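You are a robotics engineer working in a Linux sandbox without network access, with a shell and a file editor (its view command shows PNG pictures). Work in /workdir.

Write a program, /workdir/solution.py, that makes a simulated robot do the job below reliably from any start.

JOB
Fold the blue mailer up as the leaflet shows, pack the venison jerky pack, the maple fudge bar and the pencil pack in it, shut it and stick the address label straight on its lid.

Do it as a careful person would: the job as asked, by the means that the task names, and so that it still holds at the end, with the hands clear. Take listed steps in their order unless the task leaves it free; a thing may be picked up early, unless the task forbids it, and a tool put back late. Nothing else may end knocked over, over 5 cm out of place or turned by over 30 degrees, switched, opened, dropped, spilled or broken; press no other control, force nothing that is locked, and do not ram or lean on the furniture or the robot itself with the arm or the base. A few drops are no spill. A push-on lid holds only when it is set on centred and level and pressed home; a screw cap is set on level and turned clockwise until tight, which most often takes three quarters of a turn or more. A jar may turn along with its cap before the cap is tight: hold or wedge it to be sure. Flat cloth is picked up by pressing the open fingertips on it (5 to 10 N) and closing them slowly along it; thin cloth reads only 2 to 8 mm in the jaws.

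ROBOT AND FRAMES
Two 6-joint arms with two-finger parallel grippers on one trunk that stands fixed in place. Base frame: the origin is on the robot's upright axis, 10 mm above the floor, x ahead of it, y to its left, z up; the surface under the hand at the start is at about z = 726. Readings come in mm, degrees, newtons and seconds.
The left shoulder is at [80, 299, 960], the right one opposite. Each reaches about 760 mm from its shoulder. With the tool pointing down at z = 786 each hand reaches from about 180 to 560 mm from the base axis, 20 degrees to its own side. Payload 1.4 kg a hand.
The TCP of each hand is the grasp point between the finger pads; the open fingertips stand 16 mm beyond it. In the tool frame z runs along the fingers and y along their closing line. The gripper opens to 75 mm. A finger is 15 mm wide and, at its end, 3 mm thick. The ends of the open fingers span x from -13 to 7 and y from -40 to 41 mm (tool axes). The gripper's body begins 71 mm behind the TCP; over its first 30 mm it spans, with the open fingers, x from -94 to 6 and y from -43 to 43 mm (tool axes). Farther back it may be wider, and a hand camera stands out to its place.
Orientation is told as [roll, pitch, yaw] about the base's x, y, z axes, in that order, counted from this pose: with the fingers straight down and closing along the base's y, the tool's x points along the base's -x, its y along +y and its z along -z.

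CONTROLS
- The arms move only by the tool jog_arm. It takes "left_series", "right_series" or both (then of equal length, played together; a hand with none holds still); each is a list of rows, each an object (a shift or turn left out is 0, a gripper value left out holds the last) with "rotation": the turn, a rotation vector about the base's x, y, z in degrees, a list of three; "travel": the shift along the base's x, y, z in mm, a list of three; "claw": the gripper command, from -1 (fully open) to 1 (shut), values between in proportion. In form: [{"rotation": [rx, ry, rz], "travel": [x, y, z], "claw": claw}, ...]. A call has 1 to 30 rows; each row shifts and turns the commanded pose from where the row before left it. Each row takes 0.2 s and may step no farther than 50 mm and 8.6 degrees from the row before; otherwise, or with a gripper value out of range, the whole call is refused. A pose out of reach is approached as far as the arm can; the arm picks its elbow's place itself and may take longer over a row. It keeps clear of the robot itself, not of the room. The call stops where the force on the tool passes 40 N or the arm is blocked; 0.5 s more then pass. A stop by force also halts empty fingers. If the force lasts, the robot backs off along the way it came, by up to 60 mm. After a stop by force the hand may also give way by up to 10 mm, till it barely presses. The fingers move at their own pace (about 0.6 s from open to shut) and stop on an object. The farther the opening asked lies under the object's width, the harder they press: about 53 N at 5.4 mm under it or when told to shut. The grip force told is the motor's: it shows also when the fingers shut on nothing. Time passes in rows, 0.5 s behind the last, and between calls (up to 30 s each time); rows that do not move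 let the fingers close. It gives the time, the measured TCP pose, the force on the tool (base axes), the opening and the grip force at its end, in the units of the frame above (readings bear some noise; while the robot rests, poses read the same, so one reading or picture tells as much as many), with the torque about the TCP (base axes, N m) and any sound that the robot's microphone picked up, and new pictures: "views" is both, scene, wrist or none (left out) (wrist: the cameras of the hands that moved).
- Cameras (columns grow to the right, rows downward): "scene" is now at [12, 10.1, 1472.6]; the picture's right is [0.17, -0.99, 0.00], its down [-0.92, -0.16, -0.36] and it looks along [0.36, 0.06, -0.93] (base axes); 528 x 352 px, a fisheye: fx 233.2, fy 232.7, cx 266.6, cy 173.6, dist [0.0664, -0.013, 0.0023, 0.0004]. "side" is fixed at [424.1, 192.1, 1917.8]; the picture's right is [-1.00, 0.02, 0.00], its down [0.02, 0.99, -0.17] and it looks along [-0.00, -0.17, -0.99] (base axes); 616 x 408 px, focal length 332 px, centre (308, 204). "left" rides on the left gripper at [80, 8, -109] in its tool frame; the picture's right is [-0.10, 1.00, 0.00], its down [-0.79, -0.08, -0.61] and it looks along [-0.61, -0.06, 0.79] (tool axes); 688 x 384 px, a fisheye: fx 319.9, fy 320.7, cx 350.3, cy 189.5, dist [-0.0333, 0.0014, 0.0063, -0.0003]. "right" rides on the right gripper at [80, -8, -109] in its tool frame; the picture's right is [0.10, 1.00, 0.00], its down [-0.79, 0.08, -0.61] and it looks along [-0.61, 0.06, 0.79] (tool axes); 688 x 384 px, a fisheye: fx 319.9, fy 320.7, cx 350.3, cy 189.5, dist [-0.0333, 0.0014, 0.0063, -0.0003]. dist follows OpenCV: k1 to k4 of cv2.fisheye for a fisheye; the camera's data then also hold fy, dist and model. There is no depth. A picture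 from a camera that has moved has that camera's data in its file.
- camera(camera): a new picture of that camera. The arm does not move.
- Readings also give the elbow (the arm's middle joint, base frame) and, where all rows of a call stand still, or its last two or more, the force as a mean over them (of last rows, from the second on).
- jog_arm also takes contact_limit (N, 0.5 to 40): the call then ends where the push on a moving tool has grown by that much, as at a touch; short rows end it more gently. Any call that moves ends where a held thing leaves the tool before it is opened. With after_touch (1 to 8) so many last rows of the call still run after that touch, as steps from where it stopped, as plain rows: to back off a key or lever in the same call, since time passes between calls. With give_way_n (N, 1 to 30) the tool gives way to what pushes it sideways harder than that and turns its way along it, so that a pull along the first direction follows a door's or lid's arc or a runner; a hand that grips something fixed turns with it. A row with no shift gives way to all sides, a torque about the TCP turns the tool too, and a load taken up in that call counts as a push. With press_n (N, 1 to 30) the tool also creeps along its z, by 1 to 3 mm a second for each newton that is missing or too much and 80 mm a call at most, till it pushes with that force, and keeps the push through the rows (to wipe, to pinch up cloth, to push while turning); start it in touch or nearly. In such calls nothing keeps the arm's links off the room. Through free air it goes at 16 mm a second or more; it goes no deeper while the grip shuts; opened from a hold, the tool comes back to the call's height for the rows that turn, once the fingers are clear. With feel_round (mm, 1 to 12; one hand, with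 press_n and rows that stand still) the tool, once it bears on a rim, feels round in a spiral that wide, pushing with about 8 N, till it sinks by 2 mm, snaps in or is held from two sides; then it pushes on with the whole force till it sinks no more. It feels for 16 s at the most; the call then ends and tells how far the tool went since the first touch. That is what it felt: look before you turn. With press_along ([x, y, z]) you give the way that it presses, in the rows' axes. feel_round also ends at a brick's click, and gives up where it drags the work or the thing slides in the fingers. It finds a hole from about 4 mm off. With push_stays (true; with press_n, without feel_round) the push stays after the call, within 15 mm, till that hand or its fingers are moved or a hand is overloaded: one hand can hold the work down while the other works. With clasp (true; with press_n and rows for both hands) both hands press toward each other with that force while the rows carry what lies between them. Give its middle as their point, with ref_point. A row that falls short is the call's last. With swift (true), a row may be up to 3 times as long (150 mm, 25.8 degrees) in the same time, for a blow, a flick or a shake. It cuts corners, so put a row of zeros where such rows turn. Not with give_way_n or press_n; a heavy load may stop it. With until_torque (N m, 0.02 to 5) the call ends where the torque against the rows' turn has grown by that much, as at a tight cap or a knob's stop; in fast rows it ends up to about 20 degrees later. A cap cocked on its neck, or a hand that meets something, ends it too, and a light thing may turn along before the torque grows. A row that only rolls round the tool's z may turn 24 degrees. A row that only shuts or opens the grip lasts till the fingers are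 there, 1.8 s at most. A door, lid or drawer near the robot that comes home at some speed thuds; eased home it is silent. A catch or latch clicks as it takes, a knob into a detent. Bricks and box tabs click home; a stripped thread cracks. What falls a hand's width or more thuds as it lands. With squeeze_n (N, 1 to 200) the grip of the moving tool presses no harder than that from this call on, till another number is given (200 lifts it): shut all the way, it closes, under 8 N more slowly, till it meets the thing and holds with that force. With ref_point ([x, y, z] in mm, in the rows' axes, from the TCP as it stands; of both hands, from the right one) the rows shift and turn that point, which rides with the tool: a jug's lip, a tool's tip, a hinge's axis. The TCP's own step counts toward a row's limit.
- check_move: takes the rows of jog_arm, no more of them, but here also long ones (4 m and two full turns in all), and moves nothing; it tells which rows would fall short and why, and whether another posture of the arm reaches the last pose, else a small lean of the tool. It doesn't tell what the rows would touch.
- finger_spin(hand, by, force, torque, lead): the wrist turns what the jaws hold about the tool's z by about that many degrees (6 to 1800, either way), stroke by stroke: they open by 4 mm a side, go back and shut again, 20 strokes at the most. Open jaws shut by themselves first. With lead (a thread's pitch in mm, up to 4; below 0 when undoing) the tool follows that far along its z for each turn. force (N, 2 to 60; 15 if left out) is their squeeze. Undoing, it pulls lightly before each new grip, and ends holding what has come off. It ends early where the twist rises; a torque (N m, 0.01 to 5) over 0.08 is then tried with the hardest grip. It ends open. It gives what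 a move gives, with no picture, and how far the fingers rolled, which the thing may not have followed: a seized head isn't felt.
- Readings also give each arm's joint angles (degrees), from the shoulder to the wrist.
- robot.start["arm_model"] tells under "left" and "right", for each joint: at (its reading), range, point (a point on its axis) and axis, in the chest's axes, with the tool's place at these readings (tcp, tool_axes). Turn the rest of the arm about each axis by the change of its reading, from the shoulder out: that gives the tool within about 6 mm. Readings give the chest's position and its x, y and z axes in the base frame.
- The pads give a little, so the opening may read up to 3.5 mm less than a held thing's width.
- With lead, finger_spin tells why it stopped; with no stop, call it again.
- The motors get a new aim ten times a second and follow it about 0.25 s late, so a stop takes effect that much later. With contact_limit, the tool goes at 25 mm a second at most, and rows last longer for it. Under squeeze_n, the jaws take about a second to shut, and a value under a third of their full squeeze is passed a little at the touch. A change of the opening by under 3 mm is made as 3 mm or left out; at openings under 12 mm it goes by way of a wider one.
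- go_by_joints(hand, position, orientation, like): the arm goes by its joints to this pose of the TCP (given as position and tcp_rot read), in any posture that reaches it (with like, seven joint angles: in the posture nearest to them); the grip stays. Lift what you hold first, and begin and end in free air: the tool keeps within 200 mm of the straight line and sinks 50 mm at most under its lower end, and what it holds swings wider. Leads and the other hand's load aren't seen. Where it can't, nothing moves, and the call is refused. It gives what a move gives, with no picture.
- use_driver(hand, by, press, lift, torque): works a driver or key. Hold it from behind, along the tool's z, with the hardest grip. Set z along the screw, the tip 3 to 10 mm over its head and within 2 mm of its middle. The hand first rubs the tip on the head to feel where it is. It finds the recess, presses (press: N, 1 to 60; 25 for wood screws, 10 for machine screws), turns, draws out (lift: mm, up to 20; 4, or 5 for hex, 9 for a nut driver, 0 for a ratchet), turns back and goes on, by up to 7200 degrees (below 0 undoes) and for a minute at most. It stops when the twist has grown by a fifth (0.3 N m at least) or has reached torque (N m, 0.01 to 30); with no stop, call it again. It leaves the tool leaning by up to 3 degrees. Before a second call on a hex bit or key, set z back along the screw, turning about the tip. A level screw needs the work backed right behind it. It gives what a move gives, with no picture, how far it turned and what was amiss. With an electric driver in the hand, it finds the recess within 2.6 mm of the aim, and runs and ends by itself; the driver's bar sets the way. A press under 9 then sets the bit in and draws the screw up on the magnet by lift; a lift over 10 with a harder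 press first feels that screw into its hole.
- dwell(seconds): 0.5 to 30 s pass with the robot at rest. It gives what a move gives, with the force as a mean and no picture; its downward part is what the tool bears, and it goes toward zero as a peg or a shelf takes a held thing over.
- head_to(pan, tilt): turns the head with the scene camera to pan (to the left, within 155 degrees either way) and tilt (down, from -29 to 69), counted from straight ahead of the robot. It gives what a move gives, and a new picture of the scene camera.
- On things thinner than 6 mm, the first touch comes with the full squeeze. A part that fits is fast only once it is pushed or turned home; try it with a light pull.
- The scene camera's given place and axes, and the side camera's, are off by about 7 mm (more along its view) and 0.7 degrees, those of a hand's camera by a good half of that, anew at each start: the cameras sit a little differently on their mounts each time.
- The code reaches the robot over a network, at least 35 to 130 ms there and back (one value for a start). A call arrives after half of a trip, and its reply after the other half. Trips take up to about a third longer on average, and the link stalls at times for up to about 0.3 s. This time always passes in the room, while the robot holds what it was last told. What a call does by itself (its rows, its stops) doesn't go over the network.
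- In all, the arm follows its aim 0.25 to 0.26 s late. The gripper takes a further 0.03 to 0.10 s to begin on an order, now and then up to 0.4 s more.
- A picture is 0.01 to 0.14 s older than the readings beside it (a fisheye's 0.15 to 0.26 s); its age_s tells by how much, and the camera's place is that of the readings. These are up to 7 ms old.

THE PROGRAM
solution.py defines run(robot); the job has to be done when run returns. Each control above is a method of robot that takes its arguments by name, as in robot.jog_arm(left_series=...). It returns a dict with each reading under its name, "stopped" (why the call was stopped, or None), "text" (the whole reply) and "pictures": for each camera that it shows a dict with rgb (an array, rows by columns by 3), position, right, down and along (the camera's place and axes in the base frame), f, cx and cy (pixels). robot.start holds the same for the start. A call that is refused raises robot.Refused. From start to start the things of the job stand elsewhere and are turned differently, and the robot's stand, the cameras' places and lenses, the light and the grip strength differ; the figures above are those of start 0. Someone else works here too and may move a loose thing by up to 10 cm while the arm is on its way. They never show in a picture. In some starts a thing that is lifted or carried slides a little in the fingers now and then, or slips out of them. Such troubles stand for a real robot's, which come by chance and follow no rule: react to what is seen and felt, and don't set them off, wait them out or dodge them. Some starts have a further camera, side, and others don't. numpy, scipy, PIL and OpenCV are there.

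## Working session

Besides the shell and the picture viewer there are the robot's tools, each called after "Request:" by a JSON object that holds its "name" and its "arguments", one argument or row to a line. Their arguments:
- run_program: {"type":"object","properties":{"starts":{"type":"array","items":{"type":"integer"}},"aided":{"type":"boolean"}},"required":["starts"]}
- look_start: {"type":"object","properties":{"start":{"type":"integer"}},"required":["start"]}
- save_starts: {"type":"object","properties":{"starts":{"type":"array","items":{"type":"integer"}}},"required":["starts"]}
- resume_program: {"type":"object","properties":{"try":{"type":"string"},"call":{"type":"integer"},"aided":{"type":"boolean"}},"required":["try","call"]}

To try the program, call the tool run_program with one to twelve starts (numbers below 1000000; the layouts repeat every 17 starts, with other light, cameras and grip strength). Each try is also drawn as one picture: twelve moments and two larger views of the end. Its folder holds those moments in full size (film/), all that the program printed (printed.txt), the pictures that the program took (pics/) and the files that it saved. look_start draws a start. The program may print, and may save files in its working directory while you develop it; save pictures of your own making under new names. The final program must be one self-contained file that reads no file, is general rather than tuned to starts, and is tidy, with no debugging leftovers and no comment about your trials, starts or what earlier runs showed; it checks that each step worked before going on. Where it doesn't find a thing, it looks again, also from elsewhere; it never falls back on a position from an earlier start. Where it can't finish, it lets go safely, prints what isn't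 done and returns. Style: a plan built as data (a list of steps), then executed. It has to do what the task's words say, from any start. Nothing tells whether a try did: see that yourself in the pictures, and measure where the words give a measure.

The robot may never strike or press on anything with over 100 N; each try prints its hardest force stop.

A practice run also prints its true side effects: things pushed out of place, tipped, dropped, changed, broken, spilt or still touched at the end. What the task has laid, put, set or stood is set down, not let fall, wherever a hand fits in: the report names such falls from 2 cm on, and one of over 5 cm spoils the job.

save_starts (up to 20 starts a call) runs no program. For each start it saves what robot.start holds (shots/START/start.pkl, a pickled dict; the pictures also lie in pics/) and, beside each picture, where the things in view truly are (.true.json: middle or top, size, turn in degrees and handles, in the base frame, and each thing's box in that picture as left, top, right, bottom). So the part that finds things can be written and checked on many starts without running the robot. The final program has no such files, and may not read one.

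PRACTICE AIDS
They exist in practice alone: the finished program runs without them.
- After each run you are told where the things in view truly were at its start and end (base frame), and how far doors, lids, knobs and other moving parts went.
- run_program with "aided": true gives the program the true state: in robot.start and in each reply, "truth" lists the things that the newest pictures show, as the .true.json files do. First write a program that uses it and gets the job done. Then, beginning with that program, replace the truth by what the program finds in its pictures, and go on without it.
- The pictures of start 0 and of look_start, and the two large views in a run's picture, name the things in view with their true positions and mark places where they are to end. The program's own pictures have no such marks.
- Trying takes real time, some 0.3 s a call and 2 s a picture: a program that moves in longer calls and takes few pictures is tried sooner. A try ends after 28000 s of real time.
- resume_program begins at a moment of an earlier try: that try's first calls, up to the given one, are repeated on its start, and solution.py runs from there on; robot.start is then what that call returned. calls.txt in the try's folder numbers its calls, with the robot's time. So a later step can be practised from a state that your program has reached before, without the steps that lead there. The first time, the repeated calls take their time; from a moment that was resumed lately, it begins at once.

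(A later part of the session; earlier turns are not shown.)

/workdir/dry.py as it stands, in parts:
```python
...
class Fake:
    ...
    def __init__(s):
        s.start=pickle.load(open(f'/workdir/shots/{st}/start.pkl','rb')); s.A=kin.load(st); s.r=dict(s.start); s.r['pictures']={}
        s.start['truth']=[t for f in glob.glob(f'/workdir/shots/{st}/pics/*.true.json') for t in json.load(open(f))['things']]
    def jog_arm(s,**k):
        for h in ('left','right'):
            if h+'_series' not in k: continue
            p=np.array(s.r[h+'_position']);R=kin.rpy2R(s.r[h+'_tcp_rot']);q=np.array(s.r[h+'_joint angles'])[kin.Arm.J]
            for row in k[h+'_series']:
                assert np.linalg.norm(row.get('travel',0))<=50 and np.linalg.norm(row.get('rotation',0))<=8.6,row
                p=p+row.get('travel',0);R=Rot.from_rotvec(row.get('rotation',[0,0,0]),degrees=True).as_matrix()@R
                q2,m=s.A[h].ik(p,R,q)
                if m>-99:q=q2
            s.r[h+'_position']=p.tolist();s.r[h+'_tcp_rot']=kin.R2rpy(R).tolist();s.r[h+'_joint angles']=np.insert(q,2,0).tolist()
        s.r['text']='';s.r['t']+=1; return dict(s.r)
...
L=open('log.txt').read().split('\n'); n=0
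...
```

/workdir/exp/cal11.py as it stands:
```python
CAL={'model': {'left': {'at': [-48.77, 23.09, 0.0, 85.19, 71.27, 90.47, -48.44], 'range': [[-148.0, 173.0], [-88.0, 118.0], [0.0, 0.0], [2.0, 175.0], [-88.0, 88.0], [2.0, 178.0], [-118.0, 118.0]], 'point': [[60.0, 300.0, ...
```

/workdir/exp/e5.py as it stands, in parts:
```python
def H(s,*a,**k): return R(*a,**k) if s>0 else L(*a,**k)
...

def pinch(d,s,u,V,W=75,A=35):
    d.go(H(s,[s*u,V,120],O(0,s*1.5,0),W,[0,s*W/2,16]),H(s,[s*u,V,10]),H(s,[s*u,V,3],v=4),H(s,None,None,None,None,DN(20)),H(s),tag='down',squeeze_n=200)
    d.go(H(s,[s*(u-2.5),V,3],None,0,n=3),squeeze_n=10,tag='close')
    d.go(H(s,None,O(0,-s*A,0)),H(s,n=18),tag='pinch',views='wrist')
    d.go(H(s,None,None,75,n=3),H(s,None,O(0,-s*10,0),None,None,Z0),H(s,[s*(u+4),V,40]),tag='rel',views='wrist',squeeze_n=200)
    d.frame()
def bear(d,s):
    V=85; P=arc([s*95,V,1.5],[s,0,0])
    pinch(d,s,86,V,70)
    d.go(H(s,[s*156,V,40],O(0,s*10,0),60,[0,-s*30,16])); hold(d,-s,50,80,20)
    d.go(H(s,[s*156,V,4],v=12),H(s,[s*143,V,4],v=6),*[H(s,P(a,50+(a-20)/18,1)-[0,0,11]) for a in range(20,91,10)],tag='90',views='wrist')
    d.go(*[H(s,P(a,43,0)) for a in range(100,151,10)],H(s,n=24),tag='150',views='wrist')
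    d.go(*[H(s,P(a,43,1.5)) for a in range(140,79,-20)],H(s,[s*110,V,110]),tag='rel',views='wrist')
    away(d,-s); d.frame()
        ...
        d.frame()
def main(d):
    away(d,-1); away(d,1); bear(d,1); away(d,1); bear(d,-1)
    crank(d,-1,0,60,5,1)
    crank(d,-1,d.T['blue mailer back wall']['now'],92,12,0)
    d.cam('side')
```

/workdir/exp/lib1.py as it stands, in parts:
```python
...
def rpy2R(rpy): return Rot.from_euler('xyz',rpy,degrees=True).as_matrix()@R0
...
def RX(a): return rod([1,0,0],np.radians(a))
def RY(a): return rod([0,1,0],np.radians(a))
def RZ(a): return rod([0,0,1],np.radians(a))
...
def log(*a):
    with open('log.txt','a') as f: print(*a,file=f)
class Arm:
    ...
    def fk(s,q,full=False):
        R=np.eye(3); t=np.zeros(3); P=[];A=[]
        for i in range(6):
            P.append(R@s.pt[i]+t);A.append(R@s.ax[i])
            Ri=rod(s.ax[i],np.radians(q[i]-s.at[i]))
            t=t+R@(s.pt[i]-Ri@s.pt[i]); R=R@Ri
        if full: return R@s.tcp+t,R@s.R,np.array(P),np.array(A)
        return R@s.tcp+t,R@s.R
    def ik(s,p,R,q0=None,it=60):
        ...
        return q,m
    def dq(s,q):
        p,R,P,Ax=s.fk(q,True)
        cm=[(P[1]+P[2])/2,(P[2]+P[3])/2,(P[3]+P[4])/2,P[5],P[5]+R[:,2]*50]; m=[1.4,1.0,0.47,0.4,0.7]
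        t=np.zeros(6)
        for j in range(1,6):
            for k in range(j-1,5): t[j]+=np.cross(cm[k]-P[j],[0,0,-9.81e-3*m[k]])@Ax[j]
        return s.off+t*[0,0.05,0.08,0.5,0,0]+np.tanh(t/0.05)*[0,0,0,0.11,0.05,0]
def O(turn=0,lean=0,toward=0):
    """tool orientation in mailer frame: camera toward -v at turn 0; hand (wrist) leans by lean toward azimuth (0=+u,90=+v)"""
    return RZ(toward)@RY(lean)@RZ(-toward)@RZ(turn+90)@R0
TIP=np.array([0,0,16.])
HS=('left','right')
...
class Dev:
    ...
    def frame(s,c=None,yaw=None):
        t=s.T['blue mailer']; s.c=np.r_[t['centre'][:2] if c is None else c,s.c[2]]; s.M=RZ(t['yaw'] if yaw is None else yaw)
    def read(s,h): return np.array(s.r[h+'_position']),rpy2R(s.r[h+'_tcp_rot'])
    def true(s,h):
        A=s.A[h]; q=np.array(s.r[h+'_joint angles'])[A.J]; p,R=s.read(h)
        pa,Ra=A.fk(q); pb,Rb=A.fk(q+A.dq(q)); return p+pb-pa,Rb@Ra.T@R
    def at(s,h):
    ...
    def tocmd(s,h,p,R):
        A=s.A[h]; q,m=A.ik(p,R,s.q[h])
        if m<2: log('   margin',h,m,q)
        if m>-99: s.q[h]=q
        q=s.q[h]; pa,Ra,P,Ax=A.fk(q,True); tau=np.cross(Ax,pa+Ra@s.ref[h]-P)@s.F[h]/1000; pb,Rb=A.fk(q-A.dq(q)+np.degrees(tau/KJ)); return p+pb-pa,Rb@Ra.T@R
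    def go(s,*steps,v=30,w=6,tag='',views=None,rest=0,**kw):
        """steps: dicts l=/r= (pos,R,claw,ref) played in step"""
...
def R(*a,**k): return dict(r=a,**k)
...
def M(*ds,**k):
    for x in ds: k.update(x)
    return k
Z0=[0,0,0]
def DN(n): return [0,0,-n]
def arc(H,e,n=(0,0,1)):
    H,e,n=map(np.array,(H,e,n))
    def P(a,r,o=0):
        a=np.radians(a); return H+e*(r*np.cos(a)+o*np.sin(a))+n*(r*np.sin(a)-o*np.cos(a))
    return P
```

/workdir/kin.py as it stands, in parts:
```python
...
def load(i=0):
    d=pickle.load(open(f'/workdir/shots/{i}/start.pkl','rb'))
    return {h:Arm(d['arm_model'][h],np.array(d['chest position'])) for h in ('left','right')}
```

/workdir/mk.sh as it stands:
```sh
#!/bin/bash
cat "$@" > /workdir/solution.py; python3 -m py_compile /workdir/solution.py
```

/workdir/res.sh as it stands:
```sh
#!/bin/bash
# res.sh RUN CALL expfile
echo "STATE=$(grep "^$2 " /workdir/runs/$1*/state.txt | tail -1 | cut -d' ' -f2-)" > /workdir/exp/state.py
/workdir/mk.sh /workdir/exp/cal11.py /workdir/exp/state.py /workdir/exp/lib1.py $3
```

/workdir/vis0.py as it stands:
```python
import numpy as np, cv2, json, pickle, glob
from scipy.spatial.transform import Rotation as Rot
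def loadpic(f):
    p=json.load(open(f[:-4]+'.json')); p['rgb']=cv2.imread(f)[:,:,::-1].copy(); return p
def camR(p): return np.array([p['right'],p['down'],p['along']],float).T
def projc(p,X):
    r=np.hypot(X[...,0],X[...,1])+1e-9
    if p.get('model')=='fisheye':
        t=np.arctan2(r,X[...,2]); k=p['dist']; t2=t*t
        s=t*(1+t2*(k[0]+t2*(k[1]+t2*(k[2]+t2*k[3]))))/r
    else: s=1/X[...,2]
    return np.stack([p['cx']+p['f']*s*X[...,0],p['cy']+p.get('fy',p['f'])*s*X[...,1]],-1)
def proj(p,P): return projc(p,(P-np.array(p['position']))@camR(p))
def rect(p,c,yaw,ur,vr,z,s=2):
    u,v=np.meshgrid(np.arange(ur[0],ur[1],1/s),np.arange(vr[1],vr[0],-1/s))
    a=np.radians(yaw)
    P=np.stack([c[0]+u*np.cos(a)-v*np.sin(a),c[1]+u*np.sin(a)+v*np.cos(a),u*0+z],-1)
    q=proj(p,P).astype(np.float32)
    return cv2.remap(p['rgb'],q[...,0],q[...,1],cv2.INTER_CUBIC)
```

```bash
cd /workdir && cat runs/022*/log.txt | cut -c1-200
```

```text
26 t102 away l at [-220.9    0.8  129.8] err [-0.9  0.8 -0.2] F [0.8 3.9 0.3] g 19.5
27 t105 away r at [219.4   1.6 128.8] err [-0.6  1.6 -1.2] F [ 0.6 -2.1 -1.1] g 0.0
28 t109 down r at [88.1 85.2  0.1] err [ 2.1  0.2 -2.9] F [-0.9  0.6 13.7] g 70.2
29 t115 close r at [83.8 84.6  0.2] err [ 0.3 -0.4 -2.8] F [ 1.9 -1.2 14.2] g 62.4
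   margin right 0.2710962249042552 [ 32.7  81.6  27.4  87.7 115.   35.4]
   margin right -99 [ 34.1  92.6   6.8 101.4 118.7  38.5]
   margin right -99 [ 34.1  92.6   6.8 101.4 118.7  38.5]
   margin right -99 [ 34.1  92.6   6.8 101.4 118.7  38.5]
   margin right -99 [ 34.1  92.6   6.8 101.4 118.7  38.5]
   margin right -99 [ 34.1  92.6   6.8 101.4 118.7  38.5]
   margin right -99 [ 34.1  92.6   6.8 101.4 118.7  38.5]
   margin right -99 [ 34.1  92.6   6.8 101.4 118.7  38.5]
   margin right -99 [ 34.1  92.6   6.8 101.4 118.7  38.5]
   margin right -99 [ 34.1  92.6   6.8 101.4 118.7  38.5]
   margin right -99 [ 34.1  92.6   6.8 101.4 118.7  38.5]
   margin right -99 [ 34.1  92.6   6.8 101.4 118.7  38.5]
   margin right -99 [ 34.1  92.6   6.8 101.4 118.7  38.5]
   margin right -99 [ 34.1  92.6   6.8 101.4 118.7  38.5]
   margin right -99 [ 34.1  92.6   6.8 101.4 118.7  38.5]
   margin right -99 [ 34.1  92.6   6.8 101.4 118.7  38.5]
   margin right -99 [ 34.1  92.6   6.8 101.4 118.7  38.5]
   margin right -99 [ 34.1  92.6   6.8 101.4 118.7  38.5]
   margin right -99 [ 34.1  92.6   6.8 101.4 118.7  38.5]
   margin right -99 [ 34.1  92.6   6.8 101.4 118.7  38.5]
30 t117 pinch r at [78.  89.  -5.8] err [-5.5  4.  -8.8] F [-2.4  2.4 10.2] g 37.8
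    !! ['right hand out of reach, approached as far as the arm can: row 7 (row 7: joint 4 at its end (1 is at the shoulder); short by 4.0 mm and 3.0 degrees)']
     blue m[363.0, -3.0, 727.0] y-89.0 t0
    !! ['']
```

```bash
cd /workdir && cat > tq.py <<'EOF'
import sys,glob
for a in sys.argv[1:]:
    run,ns=a.split(':')
    for l in open(glob.glob(f'runs/{run}*/state.txt')[0]):
        if l.split()[0] in ns.split(','):
            r=eval(l.split(' ',1)[1])['r']; print(run,l.split()[0],{k[6:]:v for k,v in r.items() if k[0]=='r' and k[6:] not in('elbow','joint angles')})
EOF
python3 tq.py 018:2,3,4 022:28,29,30; python3 show.py 022 2 0.8 30:r; cp v/a.png v/b.png; python3 show.py 016 2 0.8 close:r; python3 -c "
import cv2,numpy as np
a=cv2.imread('v/a.png');b=cv2.imread('v/b.png');a[:,550:]=b[:,:550];cv2.imwrite('v/a.png',a)"
```

```text
018 2 {'position': [263.9, -57.6, 742.2], 'tcp_rot': [0.3, -0.4, 93.9], 'ft_force': [-1.3, 2.4, 16.7], 'ft_torque': [0.02, -0.64, 0.06], 'grip_width': 75.0, 'finger_force': 0.0, "joints allow a turn about the tool's z of": [170.0, -20.0]}
018 3 {'position': [265.7, -57.5, 741.9], 'tcp_rot': [0.1, -0.2, 93.9], 'ft_force': [-2.6, -0.3, 17.9], 'mean force': [-2.77, -0.05, 17.71], 'ft_torque': [0.06, -0.61, 0.06], 'grip_width': 69.6, 'finger_force': 11.2, "joints allow a turn about the tool's z of": [170.0, -20.0]}
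018 4 {'position': [282.5, -57.5, 760.7], 'tcp_rot': [33.9, -2.4, 93.2], 'ft_force': [-0.9, 1.5, 13.0], 'mean force': [-0.88, 0.53, 12.68], 'ft_torque': [0.05, -0.55, 0.07], 'grip_width': 69.3, 'finger_force': 8.7, "joints allow a turn about the tool's z of": [180.0, -60.0]}
022 28 {'position': [448.9, -124.7, 741.5], 'tcp_rot': [2.1, 0.5, 4.1], 'ft_force': [0.6, 0.9, 13.7], 'ft_torque': [0.39, 0.06, -0.03], 'grip_width': 70.2, 'finger_force': 0.0, "joints allow a turn about the tool's z of": [100.0, -140.0]}
022 29 {'position': [448.3, -120.6, 741.2], 'tcp_rot': [2.8, 0.6, 4.1], 'ft_force': [-1.2, -1.9, 14.2], 'ft_torque': [0.53, 0.02, 0.01], 'grip_width': 62.4, 'finger_force': 6.5, "joints allow a turn about the tool's z of": [100.0, -140.0]}
022 30 {'position': [448.5, -103.3, 752.8], 'tcp_rot': [-29.3, 1.1, 3.4], 'ft_force': [2.4, 2.4, 10.2], 'ft_torque': [0.15, 0.01, -0.03], 'grip_width': 37.8, 'finger_force': 0.1, 'hand out of reach, approached as far as the arm can': 'row 7 (row 7: joint 4 at its end (1 is at the shoulder); short by 4.0 mm and 3.0 degrees)', "joints allow a turn about the tool's z of": [80.0, 0.0]}
```

View /workdir/v/a.png

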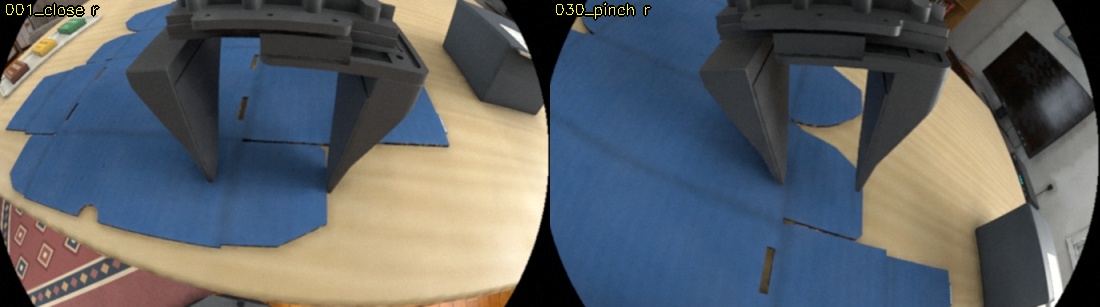

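```bash
cd /workdir && cat > reach.py <<'EOF'
exec(open('/workdir/exp/cal11.py').read()); exec(open('/workdir/exp/lib1.py').read())
AA={h:Arm(CAL['model'][h],np.array(CAL['chest'])) for h in HS}
def ok(h,c,yaw,p,Rm,mg=4):
    Mx=RZ(yaw); Rw=Mx@Rm; pw=np.r_[c,726]+Mx@np.array(p,float)-Rw@TIP
    s=1 if h=='right' else -1
    q0=[np.degrees(np.arctan2(s*pw[1]+300,pw[0]-60)),45,85,45,90,0]
    return AA[h].ik(pw,Rw,q0)[1]>mg
def rng(f,xs):
    g=[x for x in xs if f(x)]; return (min(g),max(g)) if g else None
EOF
cat > /tmp/a.py <<'EOF'
exec(open('/workdir/reach.py').read())
print(AA['left'].rng.tolist())
for yaw in (-90,-70,-50):
  for c in ((320,0),(360,0),(400,0),(320,100),(360,100),(400,100)):
    print(yaw,c,[rng(lambda l:ok('left',c,yaw,p,O(0,l,90)),range(-80,61,4)) for p in ([-95,94,31],[-95,28,36])])
EOF
python3 /tmp/a.py
```

```text
[[-148.0, 173.0], [-88.0, 118.0], [2.0, 175.0], [-88.0, 88.0], [2.0, 178.0], [-118.0, 118.0]]
-90 (320, 0) [(-72, 16), (-72, 28)]
-90 (360, 0) [(-76, 8), (-72, 24)]
-90 (400, 0) [(-76, 0), (-72, 16)]
-90 (320, 100) [(-64, 24), (-60, 36)]
-90 (360, 100) [(-68, 16), (-64, 28)]
-90 (400, 100) [(-72, 8), (-64, 20)]
-70 (320, 0) [(-80, 32), (-80, 48)]
-70 (360, 0) [(-80, 24), (-80, 36)]
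-70 (400, 0) [(-80, 16), (-80, 28)]
-70 (320, 100) [(-68, 36), (-80, 48)]
-70 (360, 100) [(-72, 28), (-72, 40)]
-70 (400, 100) [(-72, 20), (-72, 32)]
-50 (320, 0) [(-64, 56), (-52, 60)]
-50 (360, 0) [(-72, 48), (-60, 60)]
-50 (400, 0) [(-80, 40), (-68, 52)]
-50 (320, 100) [(-80, 52), (-60, 60)]
-50 (360, 100) [(-80, 44), (-72, 56)]
-50 (400, 100) [(-80, 36), (-80, 48)]
```

```bash
cd /workdir && python3 - <<'EOF'
s=open('exp/lib1.py').read()
s=s.replace("def dq(s,q):","def dq(s,q,F=np.zeros(3)):").replace("        t=np.zeros(6)\n","        t=-np.cross(Ax,p-P)@F/1000\n")
s=s.replace("A.fk(q+A.dq(q))","A.fk(q+A.dq(q,s.F[h]))").replace("q-A.dq(q)+","q-A.dq(q,s.F[h])+")
s=s.replace("        if m<2: log('   margin',h,m,q)\n        if m>-99: s.q[h]=q","        if m<2 and getattr(s,'mn',-1)!=s.n: log('   margin',h,round(m),q); s.mn=s.n\n        if m>-3: s.q[h]=q")
open('exp/lib1.py','w').write(s)
s=open('exp/e5.py').read()
a=s.index('def pinch');b=s.index('def bear')
s=s[:a]+'''def pinch(d,s,u,V,W=75,A=35,tilt=0):
    h=HS[s>0]; lean=3.0; Q=lambda l:RY(s*l)@RX(tilt)@O()
    d.go(H(s,[s*u,V,120],Q(lean),W,[6*(tilt>0),s*W/2,16]),H(s,[s*u,V,10]),H(s,[s*u,V,2.5],v=4),H(s,None,None,None,None,DN(22)),H(s,n=2),tag='down',squeeze_n=200)
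    for i in range(6):
        Rm=d.read(h)[1]; F=np.array(d.r[h+'_ft_force'])@Rm; T=np.array(d.r[h+'_ft_torque'])@Rm
        share=s*1000*T[0]/F[2]/(W/2); log('   lean %.1f share %.2f'%(lean,share))
        if 0.3<share<0.8: break
        lean+=np.clip(share-0.55,-1,1)*0.9
        d.go(H(s,None,Q(lean)),H(s,n=2),tag='lvl')
    d.go(H(s,[s*(u-2),V,2.5],None,0,n=1),H(s,n=3),squeeze_n=12,tag='close',views='wrist')
    d.go(H(s,None,Q(-A)),H(s,n=18),tag='pinch',views='wrist')
    d.go(H(s,None,None,75,n=3),H(s,None,Q(-10),None,None,Z0),H(s,[s*(u+4),V,40]),tag='rel',views='wrist',squeeze_n=200)
    d.frame()
'''+s[b:]
s=s.replace("pinch(d,s,86,V,70)","pinch(d,s,86,V,70,tilt=8)\n    if d.T['blue mailer %s back ear'%HS[s>0]]['now']<8 and 'dry' not in d.r: raise Stop")
open('exp/e5.py','w').write(s)
s=open('dry.py').read()
s=s.replace("s.r['pictures']={}","s.r['pictures']={}; s.r['dry']=1")
open('dry.py','w').write(s)
EOF
./res.sh 021 25 exp/e5.py; python3 dry.py 11
```

```text
KeyError 'blue mailer left back ear'
```

```bash
cd /workdir && python3 - <<'EOF'
s=open('dry.py').read()
s=s.replace("    def jog_arm","        s.start['truth']+=[dict(name='blue mailer '+n,now=40) for n in ('left back ear','right back ear','lid','back wall')]\n    def jog_arm")
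open('dry.py','w').write(s)
EOF
python3 dry.py 11
```

```text
(no output)
```

Request:
{"name": "resume_program", "arguments": {
  "try": "021_start11",
  "call": 25,
  "aided": true
}}

```text
start 11: the program ran to its end; ended at 205 s after 34 calls; force stops 0; side effects: camp box left back ear is still touched; picture: runs/023_start11/film.png
truly, at the start (base frame, mm): blue mailer middle [352.0, -4.0, 727.0], turned -89.0 degrees; venison jerky pack middle [437.0, 415.0, 738.0], turned -109.0 degrees; blue mailer inside top [356.0, -4.0, 729.0], turned -89.0 degrees; maple fudge bar middle [512.0, 386.0, 738.0], turned -111.0 degrees; pencil pack middle [586.0, 357.0, 738.0], turned -113.0 degrees; address label middle [381.0, -385.0, 801.0], turned -88.0 degrees; blue mailer front wall middle [256.0, -6.0, 727.0], turned to 0.0 degrees (shut 90.0, open 0.0); blue mailer right front ear middle [260.0, -127.0, 727.0], turned to -0.0 degrees (shut 90.0, open 0.0); blue mailer left front ear middle [255.0, 116.0, 727.0], turned to -0.0 degrees (shut 90.0, open 0.0); blue mailer right outer wall middle [354.0, -139.0, 727.0], turned to -0.0 degrees (shut 90.0, open 0.0); blue mailer left outer wall middle [349.0, 131.0, 727.0], turned to -0.0 degrees (shut 90.0, open 0.0); blue mailer right wall top middle [355.0, -179.0, 727.0], turned to 0.0 degrees (shut 90.0, open 0.0); blue mailer back wall middle [447.0, -2.0, 727.0], turned to -0.0 degrees (shut 90.0, open 0.0); blue mailer right back ear middle [448.0, -123.0, 727.0], turned to 0.0 degrees (shut 90.0, open 0.0); blue mailer left wall top middle [348.0, 171.0, 727.0], turned to 0.0 degrees (shut 90.0, open 0.0); blue mailer right inner wall middle [356.0, -218.0, 727.0], turned to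 0.0 degrees (shut 90.0, open 0.0)
truly, at the end (base frame, mm): blue mailer middle [366.0, -9.0, 727.0], turned -90.0 degrees; venison jerky pack middle [437.0, 415.0, 738.0], turned -109.0 degrees; blue mailer inside top [370.0, -9.0, 729.0], turned -90.0 degrees; maple fudge bar middle [512.0, 386.0, 738.0], turned -111.0 degrees; pencil pack middle [586.0, 357.0, 738.0], turned -113.0 degrees; address label middle [381.0, -385.0, 801.0], turned -88.0 degrees; blue mailer left back ear middle [442.0, 85.0, 768.0], turned to 91.3 degrees (shut 90.0, open 0.0); blue mailer left front ear middle [326.0, 89.0, 767.0], turned to 82.6 degrees (shut 90.0, open 0.0); blue mailer left outer wall middle [366.0, 126.0, 727.0], turned to 0.6 degrees (shut 90.0, open 0.0); blue mailer left wall top middle [366.0, 166.0, 728.0], turned to 0.0 degrees (shut 90.0, open 0.0); blue mailer back wall middle [456.0, -10.0, 746.0], turned to 30.9 degrees (shut 90.0, open 0.0); blue mailer front wall middle [299.0, -9.0, 763.0], turned to 78.5 degrees (shut 90.0, open 0.0); blue mailer left inner wall middle [367.0, 205.0, 728.0], turned to -0.0 degrees (shut 90.0, open 0.0); blue mailer right inner wall middle [365.0, -223.0, 727.0], turned to -0.0 degrees (shut 90.0, open 0.0); blue mailer left lid wing middle [537.0, 104.0, 794.0], turned to 0.1 degrees (shut 90.0, open 0.0); blue mailer right wall top middle [365.0, -184.0, 727.0], turned to 0.0 degrees (shut 90.0, open 0.0)
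truly, parts that move: blue mailer front wall turns from 90 (shut) to 0 (open) degrees: 0 at the start, 0 to 79 on the way, 78.5 at the end; blue mailer right front ear turns from 90 (shut) to 0 (open) degrees: -0 at the start, -0 to 83 on the way, 82.6 at the end; blue mailer left front ear turns from 90 (shut) to 0 (open) degrees: -0 at the start, -0 to 83 on the way, 82.6 at the end; blue mailer right outer wall turns from 90 (shut) to 0 (open) degrees: -0 at the start, -0 to 0.2 on the way, 0 at the end; blue mailer left outer wall turns from 90 (shut) to 0 (open) degrees: -0 at the start, -0 to 0.6 on the way, 0.6 at the end; blue mailer right wall top turns from 90 (shut) to 0 (open) degrees: 0 at the start, 0 to 0 on the way, 0 at the end; blue mailer back wall turns from 90 (shut) to 0 (open) degrees: -0 at the start, -0 to 59.9 on the way, 30.9 at the end; blue mailer right back ear turns from 90 (shut) to 0 (open) degrees: 0 at the start, 0 to 145.3 on the way, 83.8 at the end
```

```bash
cd /workdir && cat runs/023*/log.txt | grep -v "lvl\|away" | cut -c1-200
```

```text
28 t110 down r at [87.9 85.4  3.4] err [1.9 0.4 0.9] F [-3.7 -0.2 25.1] g 69.6
   lean 3.0 share -0.67
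   lean 2.1 share 0.18
   lean 1.8 share 0.11
   lean 1.4 share 0.97
   lean 1.7 share 0.74
33 t116 close r at [84.8 85.   3.8] err [ 0.8 -0.   1.3] F [ 0.5 -1.4 23.4] g 63.0
     blue m[362.0, -5.0, 727.0] y-89.0 t0
34 t121 pinch r at [ 72.9  86.2 -10.5] err [-11.1   1.2 -13. ] F [-1.5 -3.5  8.8] g 0.0
     blue m[363.0, -8.0, 727.0] y-89.0 t0 rbe=15
35 t124 rel r at [90.7 84.9 38.7] err [ 0.7 -0.1 -1.3] F [-1.6  2.7 -2.2] g 75.0
     blue m[362.0, -4.0, 727.0] y-89.0 t0
36 t126  r at [155.9  85.7  41.4] err [-0.1  0.7  1.4] F [0.  0.6 0.1] g 60.0
37 t130 hold l at [-50.9  81.9   5. ] err [-0.9  1.9  2. ] F [-3.   0.5 24.7] g 0.0
38 t133 90 r at [102.4  86.4  44.9] err [6.4 1.4 0.6] F [ 4.3 -5.   0.6] g 60.0
     rbe=81
39 t140 150 r at [60.1 86.  25.7] err [2.3 1.  2.7] F [ 3.3 -4.9  0.9] g 60.0
     rbe=145
40 t142 rel r at [111.4  85.  107.2] err [ 1.4  0.  -2.8] F [ 0.1  0.4 -1. ] g 60.0
     rbe=84
43 t151 down l at [-87.7  84.6   3.4] err [-1.7 -0.4  0.9] F [ 0.4 -0.7 25.7] g 69.9
   lean 3.0 share 0.03
   lean 2.5 share 0.78
45 t154 close l at [-84.7  83.6   3.5] err [-0.7 -1.4  1. ] F [-0.4 -1.3 25.2] g 62.4
     blue m[362.0, -3.0, 727.0] y-89.0 t0
46 t160 pinch l at [-87.6  83.2   2.7] err [-3.6 -1.8  0.2] F [ 3.5  2.8 17.5] g 51.0
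     blue m[362.0, -6.0, 727.0] y-89.0 t0 lbe=39
47 t162 rel l at [-90.9  84.7  38.1] err [-0.9 -0.3 -1.9] F [ 0.7  2.1 -2.2] g 75.0
     blue m[362.0, -7.0, 727.0] y-90.0 t0 lbe=13
48 t164  l at [-156.9   84.    41. ] err [-0.9 -1.   1. ] F [-0.8 -3.6  1. ] g 60.0
49 t168 hold r at [50.3 81.3  4. ] err [0.3 1.3 1. ] F [ 0.8  1.2 20.6] g 0.0
50 t171 90 l at [-102.9   85.4   45.8] err [-6.9  0.4  1.4] F [-4.1 -5.   0.3] g 60.0
     lbe=81
51 t178 150 l at [-61.   85.5  23.9] err [-3.2  0.5  0.9] F [-3.5 -4.9  1.4] g 60.0
     lbe=149
52 t180 rel l at [-112.1   83.7  107.8] err [-2.1 -1.3 -2.2] F [-2.2 -3.9 -1.8] g 60.0
     lbe=86
54 t186 grip l at [-95.1  92.6  31.9] err [-0.1 -1.6  0.8] F [-2.7 -5.9  0.1] g 2.1
     blue m[362.0, -8.0, 727.0] y-90.0 t0 lbe=91
55 t192 crank l at [-93.2  50.3  46.6] err [ 1.8 -0.7 -0.2] F [-0.4 -0.3  4. ] g 2.1
     blue m[364.0, -9.0, 727.0] y-90.0 t0 bw=60
56 t195 rel l at [-94.4  54.1  94. ] err [ 0.6  1.6 -1.5] F [-0.4  0.5 -0.3] g 30.0
     blue m[372.0, -9.0, 754.0] y-90.0 t26 lbe=86
57 t199 grip l at [-94.8  50.7  49. ] err [ 0.2 -0.3  2.2] F [-2.1 -4.8  2.5] g 2.1
     lbe=91 bw=26
58 t205 crank l at [-95.6  25.7  39.5] err [-0.6 -2.6  3.8] F [ 1.3 -1.2 11.6] g 2.1
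     blue m[366.0, -9.0, 727.0] y-90.0 t0 lbe=91 bw=31
    !! ['']
```

```bash
cd /workdir && python3 - <<'EOF'
s=open('exp/e5.py').read()
s=s[:s.index('def main')]
s=s.replace("None,0,n=1),H(s,n=3),squeeze_n=12","None,W-18,n=1),H(s,n=3),squeeze_n=9")
s+='''
def side1(d,s):
    pinch(d,s,178,0)
    if d.T['blue mailer %s inner wall'%HS[s>0]]['now']+d.T['blue mailer %s wall top'%HS[s>0]]['now']<8 and 'dry' not in d.r: raise Stop
def side2(d,s):
    V=-5
    def X(u,z,*a,**k): return H(s,[s*u,V,z],*a,**k)
    d.go(X(262,50,O(0,s*25,0),0,TIP),X(262,4,v=12),X(243,4,v=6),X(234,25),X(218,58),X(184,92),v=15,tag='30',views='wrist')
    d.go(X(145,108),X(103,115,O(0,s*10,0)),v=15,tag='60',views='wrist')
    d.go(X(70,112),X(46,102,O()),H(s,n=10),v=15,tag='90',views='wrist')
    P=arc([s*93,V,73],[-s,0,0],[0,0,-1])
    def G(g):
        p=P(g,52,1.5); w=min(103-abs(p[0]),75) if g<90 else 8; return H(s,p+[s*w/2,0,0],None,w)
    d.go(H(s,P(-10,52,1.5)),tag='-10',views='wrist')
    d.go(G(0),G(10),H(s),G(20),G(30),tag='g30',views='wrist')
    d.go(G(40),G(50),G(60),tag='g60',views='wrist')
    d.go(G(70),G(80),G(90),H(s,n=3),tag='g90',views='wrist')
    d.go(H(s,None,None,30,n=2),X(95,120),tag='rel',views='wrist')
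def main(d):
    d.c=np.array([364,-9,d.c[2]]); d.M=RZ(-90)
    P=arc([95,59,1.5],[0,1,0]); r=46; b=40
    d.go(R(P(100,r)+[0,-20,55],O(0,-12,90),30,TIP),R(P(100,r),v=15),R(None,None,0,n=3),tag='grip',views='wrist',squeeze_n=200)
    d.go(L(None,None,30,n=2),L([-95,20,100]),L([-200,0,120],O()),tag='leave')
    d.go(*[R(P(a+b,r),O(0,-12-(a-60),90)) for a in np.linspace(60,92,7)[1:]],R(None,None,None,None,DN(15)),tag='crank',views='wrist')
    d.frame(); side1(d,-1); side2(d,-1)
    d.go(R(None,None,None,None,Z0),R(None,None,30,n=3),R([95,0,100]),R([200,-30,120],O()),tag='leave',views='wrist')
'''
open('exp/e5.py','w').write(s)
EOF
./res.sh 023 55 exp/e5.py; python3 dry.py 11
```

```text
KeyError 'blue mailer left inner wall'
```

Request:
{"name": "resume_program", "arguments": {
  "try": "023_start11",
  "call": 55,
  "aided": true
}}

```text
start 11: the program ran to its end; ended at 208 s after 7 calls; force stops 0; side effects: camp box right back ear is still touched; camp box left dust is still touched; picture: runs/024_start11/film.png
truly, at the start (base frame, mm): blue mailer middle [352.0, -4.0, 727.0], turned -89.0 degrees; venison jerky pack middle [437.0, 415.0, 738.0], turned -109.0 degrees; blue mailer inside top [356.0, -4.0, 729.0], turned -89.0 degrees; maple fudge bar middle [512.0, 386.0, 738.0], turned -111.0 degrees; pencil pack middle [586.0, 357.0, 738.0], turned -113.0 degrees; address label middle [381.0, -385.0, 801.0], turned -88.0 degrees; blue mailer front wall middle [256.0, -6.0, 727.0], turned to 0.0 degrees (shut 90.0, open 0.0); blue mailer right front ear middle [260.0, -127.0, 727.0], turned to -0.0 degrees (shut 90.0, open 0.0); blue mailer left front ear middle [255.0, 116.0, 727.0], turned to -0.0 degrees (shut 90.0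, open 0.0); blue mailer right outer wall middle [354.0, -139.0, 727.0], turned to -0.0 degrees (shut 90.0, open 0.0); blue mailer left outer wall middle [349.0, 131.0, 727.0], turned to -0.0 degrees (shut 90.0, open 0.0); blue mailer right wall top middle [355.0, -179.0, 727.0], turned to 0.0 degrees (shut 90.0, open 0.0); blue mailer back wall middle [447.0, -2.0, 727.0], turned to -0.0 degrees (shut 90.0, open 0.0); blue mailer right back ear middle [448.0, -123.0, 727.0], turned to 0.0 degrees (shut 90.0, open 0.0); blue mailer left wall top middle [348.0, 171.0, 727.0], turned to 0.0 degrees (shut 90.0, open 0.0); blue mailer right inner wall middle [356.0, -218.0, 727.0], turned to 0.0 degrees (shut 90.0, open 0.0)
truly, at the end (base frame, mm): blue mailer middle [389.0, -32.0, 728.0], turned -101.0 degrees; venison jerky pack middle [437.0, 415.0, 738.0], turned -109.0 degrees; blue mailer inside top [393.0, -33.0, 730.0], turned -101.0 degrees; maple fudge bar middle [512.0, 386.0, 738.0], turned -111.0 degrees; pencil pack middle [586.0, 357.0, 738.0], turned -113.0 degrees; address label middle [381.0, -385.0, 801.0], turned -88.0 degrees; blue mailer right front ear middle [330.0, -121.0, 768.0], turned to 82.5 degrees (shut 90.0, open 0.0); blue mailer right outer wall middle [363.0, -165.0, 729.0], turned to -0.0 degrees (shut 90.0, open 0.0); blue mailer left inner wall middle [430.0, 178.0, 728.0], turned to 0.3 degrees (shut 90.0, open 0.0); blue mailer right wall top middle [356.0, -204.0, 729.0], turned to 0.0 degrees (shut 90.0, open 0.0); blue mailer right lid wing middle [415.0, -153.0, 860.0], turned to -1.2 degrees (shut 90.0, open 0.0); blue mailer left wall top middle [422.0, 139.0, 728.0], turned to -0.3 degrees (shut 90.0, open 0.0); blue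 mailer back wall middle [445.0, -43.0, 766.0], turned to 92.3 degrees (shut 90.0, open 0.0); blue mailer left outer wall middle [415.0, 100.0, 728.0], turned to 0.4 degrees (shut 90.0, open 0.0); blue mailer left front ear middle [368.0, 72.0, 767.0], turned to 82.5 degrees (shut 90.0, open 0.0); blue mailer right inner wall middle [348.0, -243.0, 729.0], turned to -0.0 degrees (shut 90.0, open 0.0)
truly, parts that move: blue mailer front wall turns from 90 (shut) to 0 (open) degrees: 0 at the start, 0 to 79 on the way, 78.4 at the end; blue mailer right front ear turns from 90 (shut) to 0 (open) degrees: -0 at the start, -0 to 83 on the way, 82.5 at the end; blue mailer left front ear turns from 90 (shut) to 0 (open) degrees: -0 at the start, -0 to 83 on the way, 82.5 at the end; blue mailer right outer wall turns from 90 (shut) to 0 (open) degrees: -0 at the start, -0 to 0.2 on the way, -0 at the end; blue mailer left outer wall turns from 90 (shut) to 0 (open) degrees: -0 at the start, -0.1 to 0.4 on the way, 0.4 at the end; blue mailer right wall top turns from 90 (shut) to 0 (open) degrees: 0 at the start, 0 to 0 on the way, 0 at the end; blue mailer back wall turns from 90 (shut) to 0 (open) degrees: -0 at the start, -0 to 92.3 on the way, 92.3 at the end; blue mailer right back ear turns from 90 (shut) to 0 (open) degrees: 0 at the start, 0 to 145.3 on the way, 88.1 at the end
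```

```bash
cd /workdir && cat runs/024*/log.txt | grep -v "lvl\|away" | cut -c1-200
```

```text
56 t196 grip r at [95.6 52.6 47.1] err [0.6 1.6 0.3] F [ 1.3 -3.7  1.1] g 2.1
     blue m[365.0, -10.0, 727.0] y-90.0 t0 rbe=90 lbe=90 rfe=83
57 t200 leave l at [-200.    -0.8  120.3] err [-0.  -0.8  0.3] F [-1.2 -5.1  0.3] g 30.0
58 t202 crank r at [93.  30.1 38. ] err [-2.   1.9  2.4] F [ 0.8 -0.3 14.9] g 2.1
     blue m[365.0, -11.0, 727.0] y-90.0 t0 rbe=89 bw=92
59 t205 down l at [-179.3   -0.9    2.9] err [-1.3 -0.9  0.4] F [ 0.8  2.  25.2] g 75.0
     lbe=86
   lean 3.0 share 0.31
60 t206 close l at [-178.3   -0.6    2.8] err [-2.3 -0.6  0.3] F [-0.7  1.8 25.6] g 72.9
61 t208 pinch l at [-186.4   -9.6   11.1] err [-10.4  -9.6   8.6] F [ 1.1  3.2 -0.3] g 57.3
    !! ['the left wrist leant on something, up to 43 N', 'hardest press of base, trunk or arm so far: 42 N', 'stopped in row 8 (left hand): the arm was blocked; the commanded pose is now the measured 
     blue m[389.0, -32.0, 728.0] y-101.0 t1 rbe=88 rlw=-1
    !! ['']
```

```bash
cd /workdir && python3 - <<'EOF'
s=open('exp/e5.py').read()
a=s.index("    d.c=np.array([364"); b=s.index("    d.frame(); side1")
s=s[:a]+s[b:]
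s=s.replace("pinch(d,s,178,0)","pinch(d,s,178,-8,tilt=26)").replace("    d.frame(); side1","    d.c=np.array([365,-11,d.c[2]]); side1")
a=s.index("def side2"); t=s[a:]
t=t.replace("O(0,s*25,0)","RY(s*25)@RX(26)@O()").replace("O(0,s*10,0)","RY(s*10)@RX(26)@O()").replace("X(46,102,O())","X(46,102,RX(26)@O())").replace("X(262,4,","X(262,6,").replace("X(243,4,","X(243,6,")
open('exp/e5.py','w').write(s[:a]+t)
s=open('dry.py').read()
s=s.replace("'lid',","'lid','left inner wall','left wall top','right inner wall','right wall top',")
open('dry.py','w').write(s)
EOF
./res.sh 024 58 exp/e5.py; python3 dry.py 11
```

```text
(no output)
```

Request:
{"name": "resume_program", "arguments": {
  "try": "024_start11",
  "call": 58,
  "aided": true
}}

```text
start 11: the program ran to its end; ended at 241 s after 15 calls; force stops 0; side effects: camp box right front ear is still touched; picture: runs/025_start11/film.png
truly, at the start (base frame, mm): blue mailer middle [352.0, -4.0, 727.0], turned -89.0 degrees; venison jerky pack middle [437.0, 415.0, 738.0], turned -109.0 degrees; blue mailer inside top [356.0, -4.0, 729.0], turned -89.0 degrees; maple fudge bar middle [512.0, 386.0, 738.0], turned -111.0 degrees; pencil pack middle [586.0, 357.0, 738.0], turned -113.0 degrees; address label middle [381.0, -385.0, 801.0], turned -88.0 degrees; blue mailer front wall middle [256.0, -6.0, 727.0], turned to 0.0 degrees (shut 90.0, open 0.0); blue mailer right front ear middle [260.0, -127.0, 727.0], turned to -0.0 degrees (shut 90.0, open 0.0); blue mailer left front ear middle [255.0, 116.0, 727.0], turned to -0.0 degrees (shut 90.0, open 0.0); blue mailer right outer wall middle [354.0, -139.0, 727.0], turned to -0.0 degrees (shut 90.0, open 0.0); blue mailer left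 outer wall middle [349.0, 131.0, 727.0], turned to -0.0 degrees (shut 90.0, open 0.0); blue mailer right wall top middle [355.0, -179.0, 727.0], turned to 0.0 degrees (shut 90.0, open 0.0); blue mailer back wall middle [447.0, -2.0, 727.0], turned to -0.0 degrees (shut 90.0, open 0.0); blue mailer right back ear middle [448.0, -123.0, 727.0], turned to 0.0 degrees (shut 90.0, open 0.0); blue mailer left wall top middle [348.0, 171.0, 727.0], turned to 0.0 degrees (shut 90.0, open 0.0); blue mailer right inner wall middle [356.0, -218.0, 727.0], turned to 0.0 degrees (shut 90.0, open 0.0)
truly, at the end (base frame, mm): blue mailer middle [315.0, -83.0, 785.0], turned -81.0 degrees; venison jerky pack middle [437.0, 415.0, 738.0], turned -109.0 degrees; blue mailer inside top [319.0, -83.0, 783.0], turned -81.0 degrees; maple fudge bar middle [512.0, 386.0, 738.0], turned -111.0 degrees; pencil pack middle [586.0, 357.0, 738.0], turned -113.0 degrees; address label middle [381.0, -385.0, 801.0], turned -88.0 degrees; blue mailer right front ear middle [328.0, -196.0, 832.0], turned to 63.9 degrees (shut 90.0, open 0.0); blue mailer left inner wall middle [321.0, 111.0, 845.0], turned to 37.2 degrees (shut 90.0, open 0.0); blue mailer left wall top middle [304.0, 85.0, 821.0], turned to -1.0 degrees (shut 90.0, open 0.0); blue mailer left outer wall middle [302.0, 48.0, 808.0], turned to 16.5 degrees (shut 90.0, open 0.0); blue mailer left front ear middle [296.0, 12.0, 857.0], turned to 66.9 degrees (shut 90.0, open 0.0); blue mailer right outer wall middle [338.0, -216.0, 771.0], turned to 4.5 degrees (shut 90.0, open 0.0); blue mailer left back ear middle [377.0, 25.0, 782.0], turned to 86.1 degrees (shut 90.0, open 0.0); blue mailer right wall top middle [346.0, -255.0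, 768.0], turned to 1.8 degrees (shut 90.0, open 0.0); blue mailer front wall middle [292.0, -96.0, 857.0], turned to 75.1 degrees (shut 90.0, open 0.0); blue mailer right inner wall middle [356.0, -293.0, 767.0], turned to 1.6 degrees (shut 90.0, open 0.0)
truly, parts that move: blue mailer front wall turns from 90 (shut) to 0 (open) degrees: 0 at the start, 0 to 78.5 on the way, 75.1 at the end; blue mailer right front ear turns from 90 (shut) to 0 (open) degrees: -0 at the start, -0 to 82.6 on the way, 63.9 at the end; blue mailer left front ear turns from 90 (shut) to 0 (open) degrees: -0 at the start, -0 to 83 on the way, 66.9 at the end; blue mailer right outer wall turns from 90 (shut) to 0 (open) degrees: -0 at the start, -0 to 4.5 on the way, 4.5 at the end; blue mailer left outer wall turns from 90 (shut) to 0 (open) degrees: -0 at the start, -0.1 to 31 on the way, 16.5 at the end; blue mailer right wall top turns from 90 (shut) to 0 (open) degrees: 0 at the start, 0 to 1.8 on the way, 1.8 at the end; blue mailer back wall turns from 90 (shut) to 0 (open) degrees: -0 at the start, -0 to 92.3 on the way, 92.3 at the end; blue mailer right back ear turns from 90 (shut) to 0 (open) degrees: 0 at the start, 0 to 91.1 on the way, 90.7 at the end
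```

```bash
cd /workdir && cat runs/025*/log.txt | grep -v "lvl\|away" | cut -c1-200
```

```text
59 t206 down l at [-180.6   -9.6    0.9] err [-2.6 -1.6 -1.6] F [ 3.6 -3.9 27.2] g 74.7
     lfe=83
   lean 3.0 share -0.32
   lean 2.2 share 0.00
   lean 1.7 share 0.58
62 t210 close l at [-176.3   -8.3    1.8] err [-0.3 -0.3 -0.7] F [-3.5 -3.5 26.1] g 71.7
63 t216 pinch l at [-178.   -10.     3.1] err [-2.  -2.   0.6] F [ 4.3 -1.2 19.6] g 66.6
     liw=38
64 t218 rel l at [-182.6   -7.7   38. ] err [-0.6  0.3 -2. ] F [ 0.3  0.4 -2.7] g 75.0
     liw=14 lwt=-2
65 t224 30 l at [-187.3   -7.3   88.5] err [-3.3 -2.3 -3.5] F [-1.6  1.6 -2.3] g 0.0
     liw=48 lwt=14 low=19
66 t225 60 l at [-139.3  -13.8  106.4] err [-36.3  -8.8  -8.6] F [-12.3  -3.6  -0.7] g 0.0
     blue m[363.0, -13.0, 729.0] y-89.0 t1 rbe=91 liw=67 row=1 low=31
67 t229 90 l at [-45.7  -4.1 102.9] err [0.3 0.9 0.9] F [-2.5 -2.6 -0.1] g 0.0
     blue m[369.0, -18.0, 727.0] y-92.0 t0 l=-1 llw=-1 lbe=88
68 t230 -10 l at [-43.3  -4.3  85.2] err [-1.2  0.7  1.7] F [0.1 0.7 2.3] g 0.0
69 t232 g30 l at [-75.4  -5.9  49.1] err [-0.3 -0.9  0.8] F [-0.2 -0.5  1.6] g 55.5
     low=17 lwt=-1
70 t233 g60 l at [-84.5  -5.4  29. ] err [-0.1 -0.4  0.3] F [ 0.8 -0.1  1.6] g 37.8
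71 t234 g90 l at [-96.6  -5.3  21.2] err [-1.1 -0.3  0.2] F [0.4 0.3 0.1] g 8.1
     liw=38
72 t236 rel l at [-98.3  -4.3 119. ] err [-3.3  0.7 -1. ] F [ 0.2 -0.5 -2.7] g 30.3
73 t241 leave r at [196.1 -29.4 120.8] err [-3.9  0.6  0.8] F [-0.3 -3.7 -0.2] g 30.3
     blue m[315.0, -83.0, 785.0] y-81.0 t44 rfe=64 lfe=67 row=4 lbe=86 rwt=2 fw=75 riw=2
```

```bash
cd /workdir && cat > exp/e6.py <<'EOF'
def main(d):
    d.go(M(L([-130,0,150],O(-90,52,180),75),R([150,0,210],O(),75)),tag='a',views='wrist')
    d.go(R([130,0,210],O(90),75),tag='b',views='wrist')
    d.go(R([130,0,210],O(90),0,n=4),tag='c',views='wrist')
    d.go(M(L([-130,0,210],O(90-180),75),R([130,0,150],O(90,52,0),75)),L(None,O(55)),tag='d',views='wrist')
EOF
./mk.sh exp/cal11.py exp/lib1.py exp/e6.py; python3 dry.py 11
```

```text
(no output)
```

Request:
{"name": "run_program", "arguments": {
  "starts": [11]
}}

```text
start 11: the program ran to its end; ended at 17 s after 5 calls; force stops 0; side effects: none; picture: runs/026_start11/film.png
truly, at the start (base frame, mm): blue mailer middle [352.0, -4.0, 727.0], turned -89.0 degrees; venison jerky pack middle [437.0, 415.0, 738.0], turned -109.0 degrees; blue mailer inside top [356.0, -4.0, 729.0], turned -89.0 degrees; maple fudge bar middle [512.0, 386.0, 738.0], turned -111.0 degrees; pencil pack middle [586.0, 357.0, 738.0], turned -113.0 degrees; address label middle [381.0, -385.0, 801.0], turned -88.0 degrees; blue mailer front wall middle [256.0, -6.0, 727.0], turned to 0.0 degrees (shut 90.0, open 0.0); blue mailer right front ear middle [260.0, -127.0, 727.0], turned to -0.0 degrees (shut 90.0, open 0.0); blue mailer left front ear middle [255.0, 116.0, 727.0], turned to -0.0 degrees (shut 90.0, open 0.0); blue mailer right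 outer wall middle [354.0, -139.0, 727.0], turned to -0.0 degrees (shut 90.0, open 0.0); blue mailer left outer wall middle [349.0, 131.0, 727.0], turned to -0.0 degrees (shut 90.0, open 0.0); blue mailer right wall top middle [355.0, -179.0, 727.0], turned to 0.0 degrees (shut 90.0, open 0.0); blue mailer back wall middle [447.0, -2.0, 727.0], turned to -0.0 degrees (shut 90.0, open 0.0); blue mailer right back ear middle [448.0, -123.0, 727.0], turned to 0.0 degrees (shut 90.0, open 0.0); blue mailer left wall top middle [348.0, 171.0, 727.0], turned to 0.0 degrees (shut 90.0, open 0.0); blue mailer right inner wall middle [356.0, -218.0, 727.0], turned to 0.0 degrees (shut 90.0, open 0.0)
truly, at the end (base frame, mm): blue mailer middle [352.0, -4.0, 727.0], turned -89.0 degrees; venison jerky pack middle [437.0, 415.0, 738.0], turned -109.0 degrees; blue mailer inside top [356.0, -4.0, 729.0], turned -89.0 degrees; maple fudge bar middle [512.0, 386.0, 738.0], turned -111.0 degrees; pencil pack middle [586.0, 357.0, 738.0], turned -113.0 degrees; address label middle [381.0, -385.0, 801.0], turned -88.0 degrees; blue mailer right outer wall middle [354.0, -139.0, 727.0], turned to -0.0 degrees (shut 90.0, open 0.0); blue mailer right wall top middle [355.0, -179.0, 727.0], turned to 0.0 degrees (shut 90.0, open 0.0); blue mailer right inner wall middle [356.0, -218.0, 727.0], turned to 0.0 degrees (shut 90.0, open 0.0); blue mailer right back ear middle [448.0, -123.0, 727.0], turned to 0.0 degrees (shut 90.0, open 0.0); blue mailer right front ear middle [260.0, -127.0, 727.0], turned to -0.0 degrees (shut 90.0, open 0.0); blue mailer left outer wall middle [349.0, 131.0, 727.0], turned to -0.0 degrees (shut 90.0, open 0.0); blue mailer left wall top middle [348.0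, 171.0, 727.0], turned to 0.0 degrees (shut 90.0, open 0.0); blue mailer back wall middle [447.0, -2.0, 727.0], turned to -0.0 degrees (shut 90.0, open 0.0); blue mailer front wall middle [256.0, -6.0, 727.0], turned to 0.0 degrees (shut 90.0, open 0.0); blue mailer left inner wall middle [348.0, 210.0, 727.0], turned to 0.0 degrees (shut 90.0, open 0.0)
truly, parts that move: blue mailer front wall turns from 90 (shut) to 0 (open) degrees: 0 at the start, 0 to 0 on the way, 0 at the end; blue mailer right front ear turns from 90 (shut) to 0 (open) degrees: -0 at the start, -0 to -0 on the way, -0 at the end; blue mailer left front ear turns from 90 (shut) to 0 (open) degrees: -0 at the start, -0 to -0 on the way, -0 at the end; blue mailer right outer wall turns from 90 (shut) to 0 (open) degrees: -0 at the start, -0 to -0 on the way, -0 at the end; blue mailer left outer wall turns from 90 (shut) to 0 (open) degrees: -0 at the start, -0 to -0 on the way, -0 at the end; blue mailer right wall top turns from 90 (shut) to 0 (open) degrees: 0 at the start, 0 to 0 on the way, 0 at the end; blue mailer back wall turns from 90 (shut) to 0 (open) degrees: -0 at the start, -0 to -0 on the way, -0 at the end; blue mailer right back ear turns from 90 (shut) to 0 (open) degrees: 0 at the start, 0 to 0 on the way, 0 at the end
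```

```bash
cd /workdir && cat > /tmp/a.py <<'EOF'
import sys; sys.path.insert(0,'/workdir')
exec(open('/workdir/reach.py').read())
from vis0 import *
def tp(d,h):
    A=AA[h]; q=np.array(d[h+'_joint angles'])[A.J]; p,R=np.array(d[h+'_position']),rpy2R(d[h+'_tcp_rot'])
    pa,Ra=A.fk(q); pb,Rb=A.fk(q+A.dq(q)); return p+pb-pa,Rb@Ra.T@R,p,R
ims=[]
for tag,cam,oth,ax in (('a','left','right',0),('b','left','right',1),('c','left','right',1)):
    d=pickle.load(open(glob.glob(f'/workdir/runs/026*/s*_{tag}.pkl')[0],'rb')); p=d['pictures'][cam]
    po,Ro,_,_=tp(d,oth); pc,Rc,pr,Rr=tp(d,cam)
    a,z=np.meshgrid(np.arange(-120,120,0.6),np.arange(-270,30,0.6))
    X=np.stack([a,0*a+(37 if ax==0 else 0)*0,z] if ax==0 else [0*a-30,a,z],-1)
    W=po+X@Ro.T; W=pr+(W-pc)@Rc@Rr.T; q=proj(p,W).astype(np.float32)
    im=cv2.remap(p['rgb'][:,:,::-1].copy(),q[...,0],q[...,1],cv2.INTER_CUBIC); im=(255*(im/255.)**0.7).astype(np.uint8)
    for g in range(-100,101,20):
        for zz in range(-260,21,20): cv2.circle(im,(int((g+120)/.6),int((zz+270)/.6)),2 if g%100==0 and zz%100==0 else 1,(0,0,255),-1)
    ims.append(im)
cv2.imwrite('/workdir/v/a.png',np.hstack(ims))
EOF
python3 /tmp/a.py
```

```text
(no output)
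```

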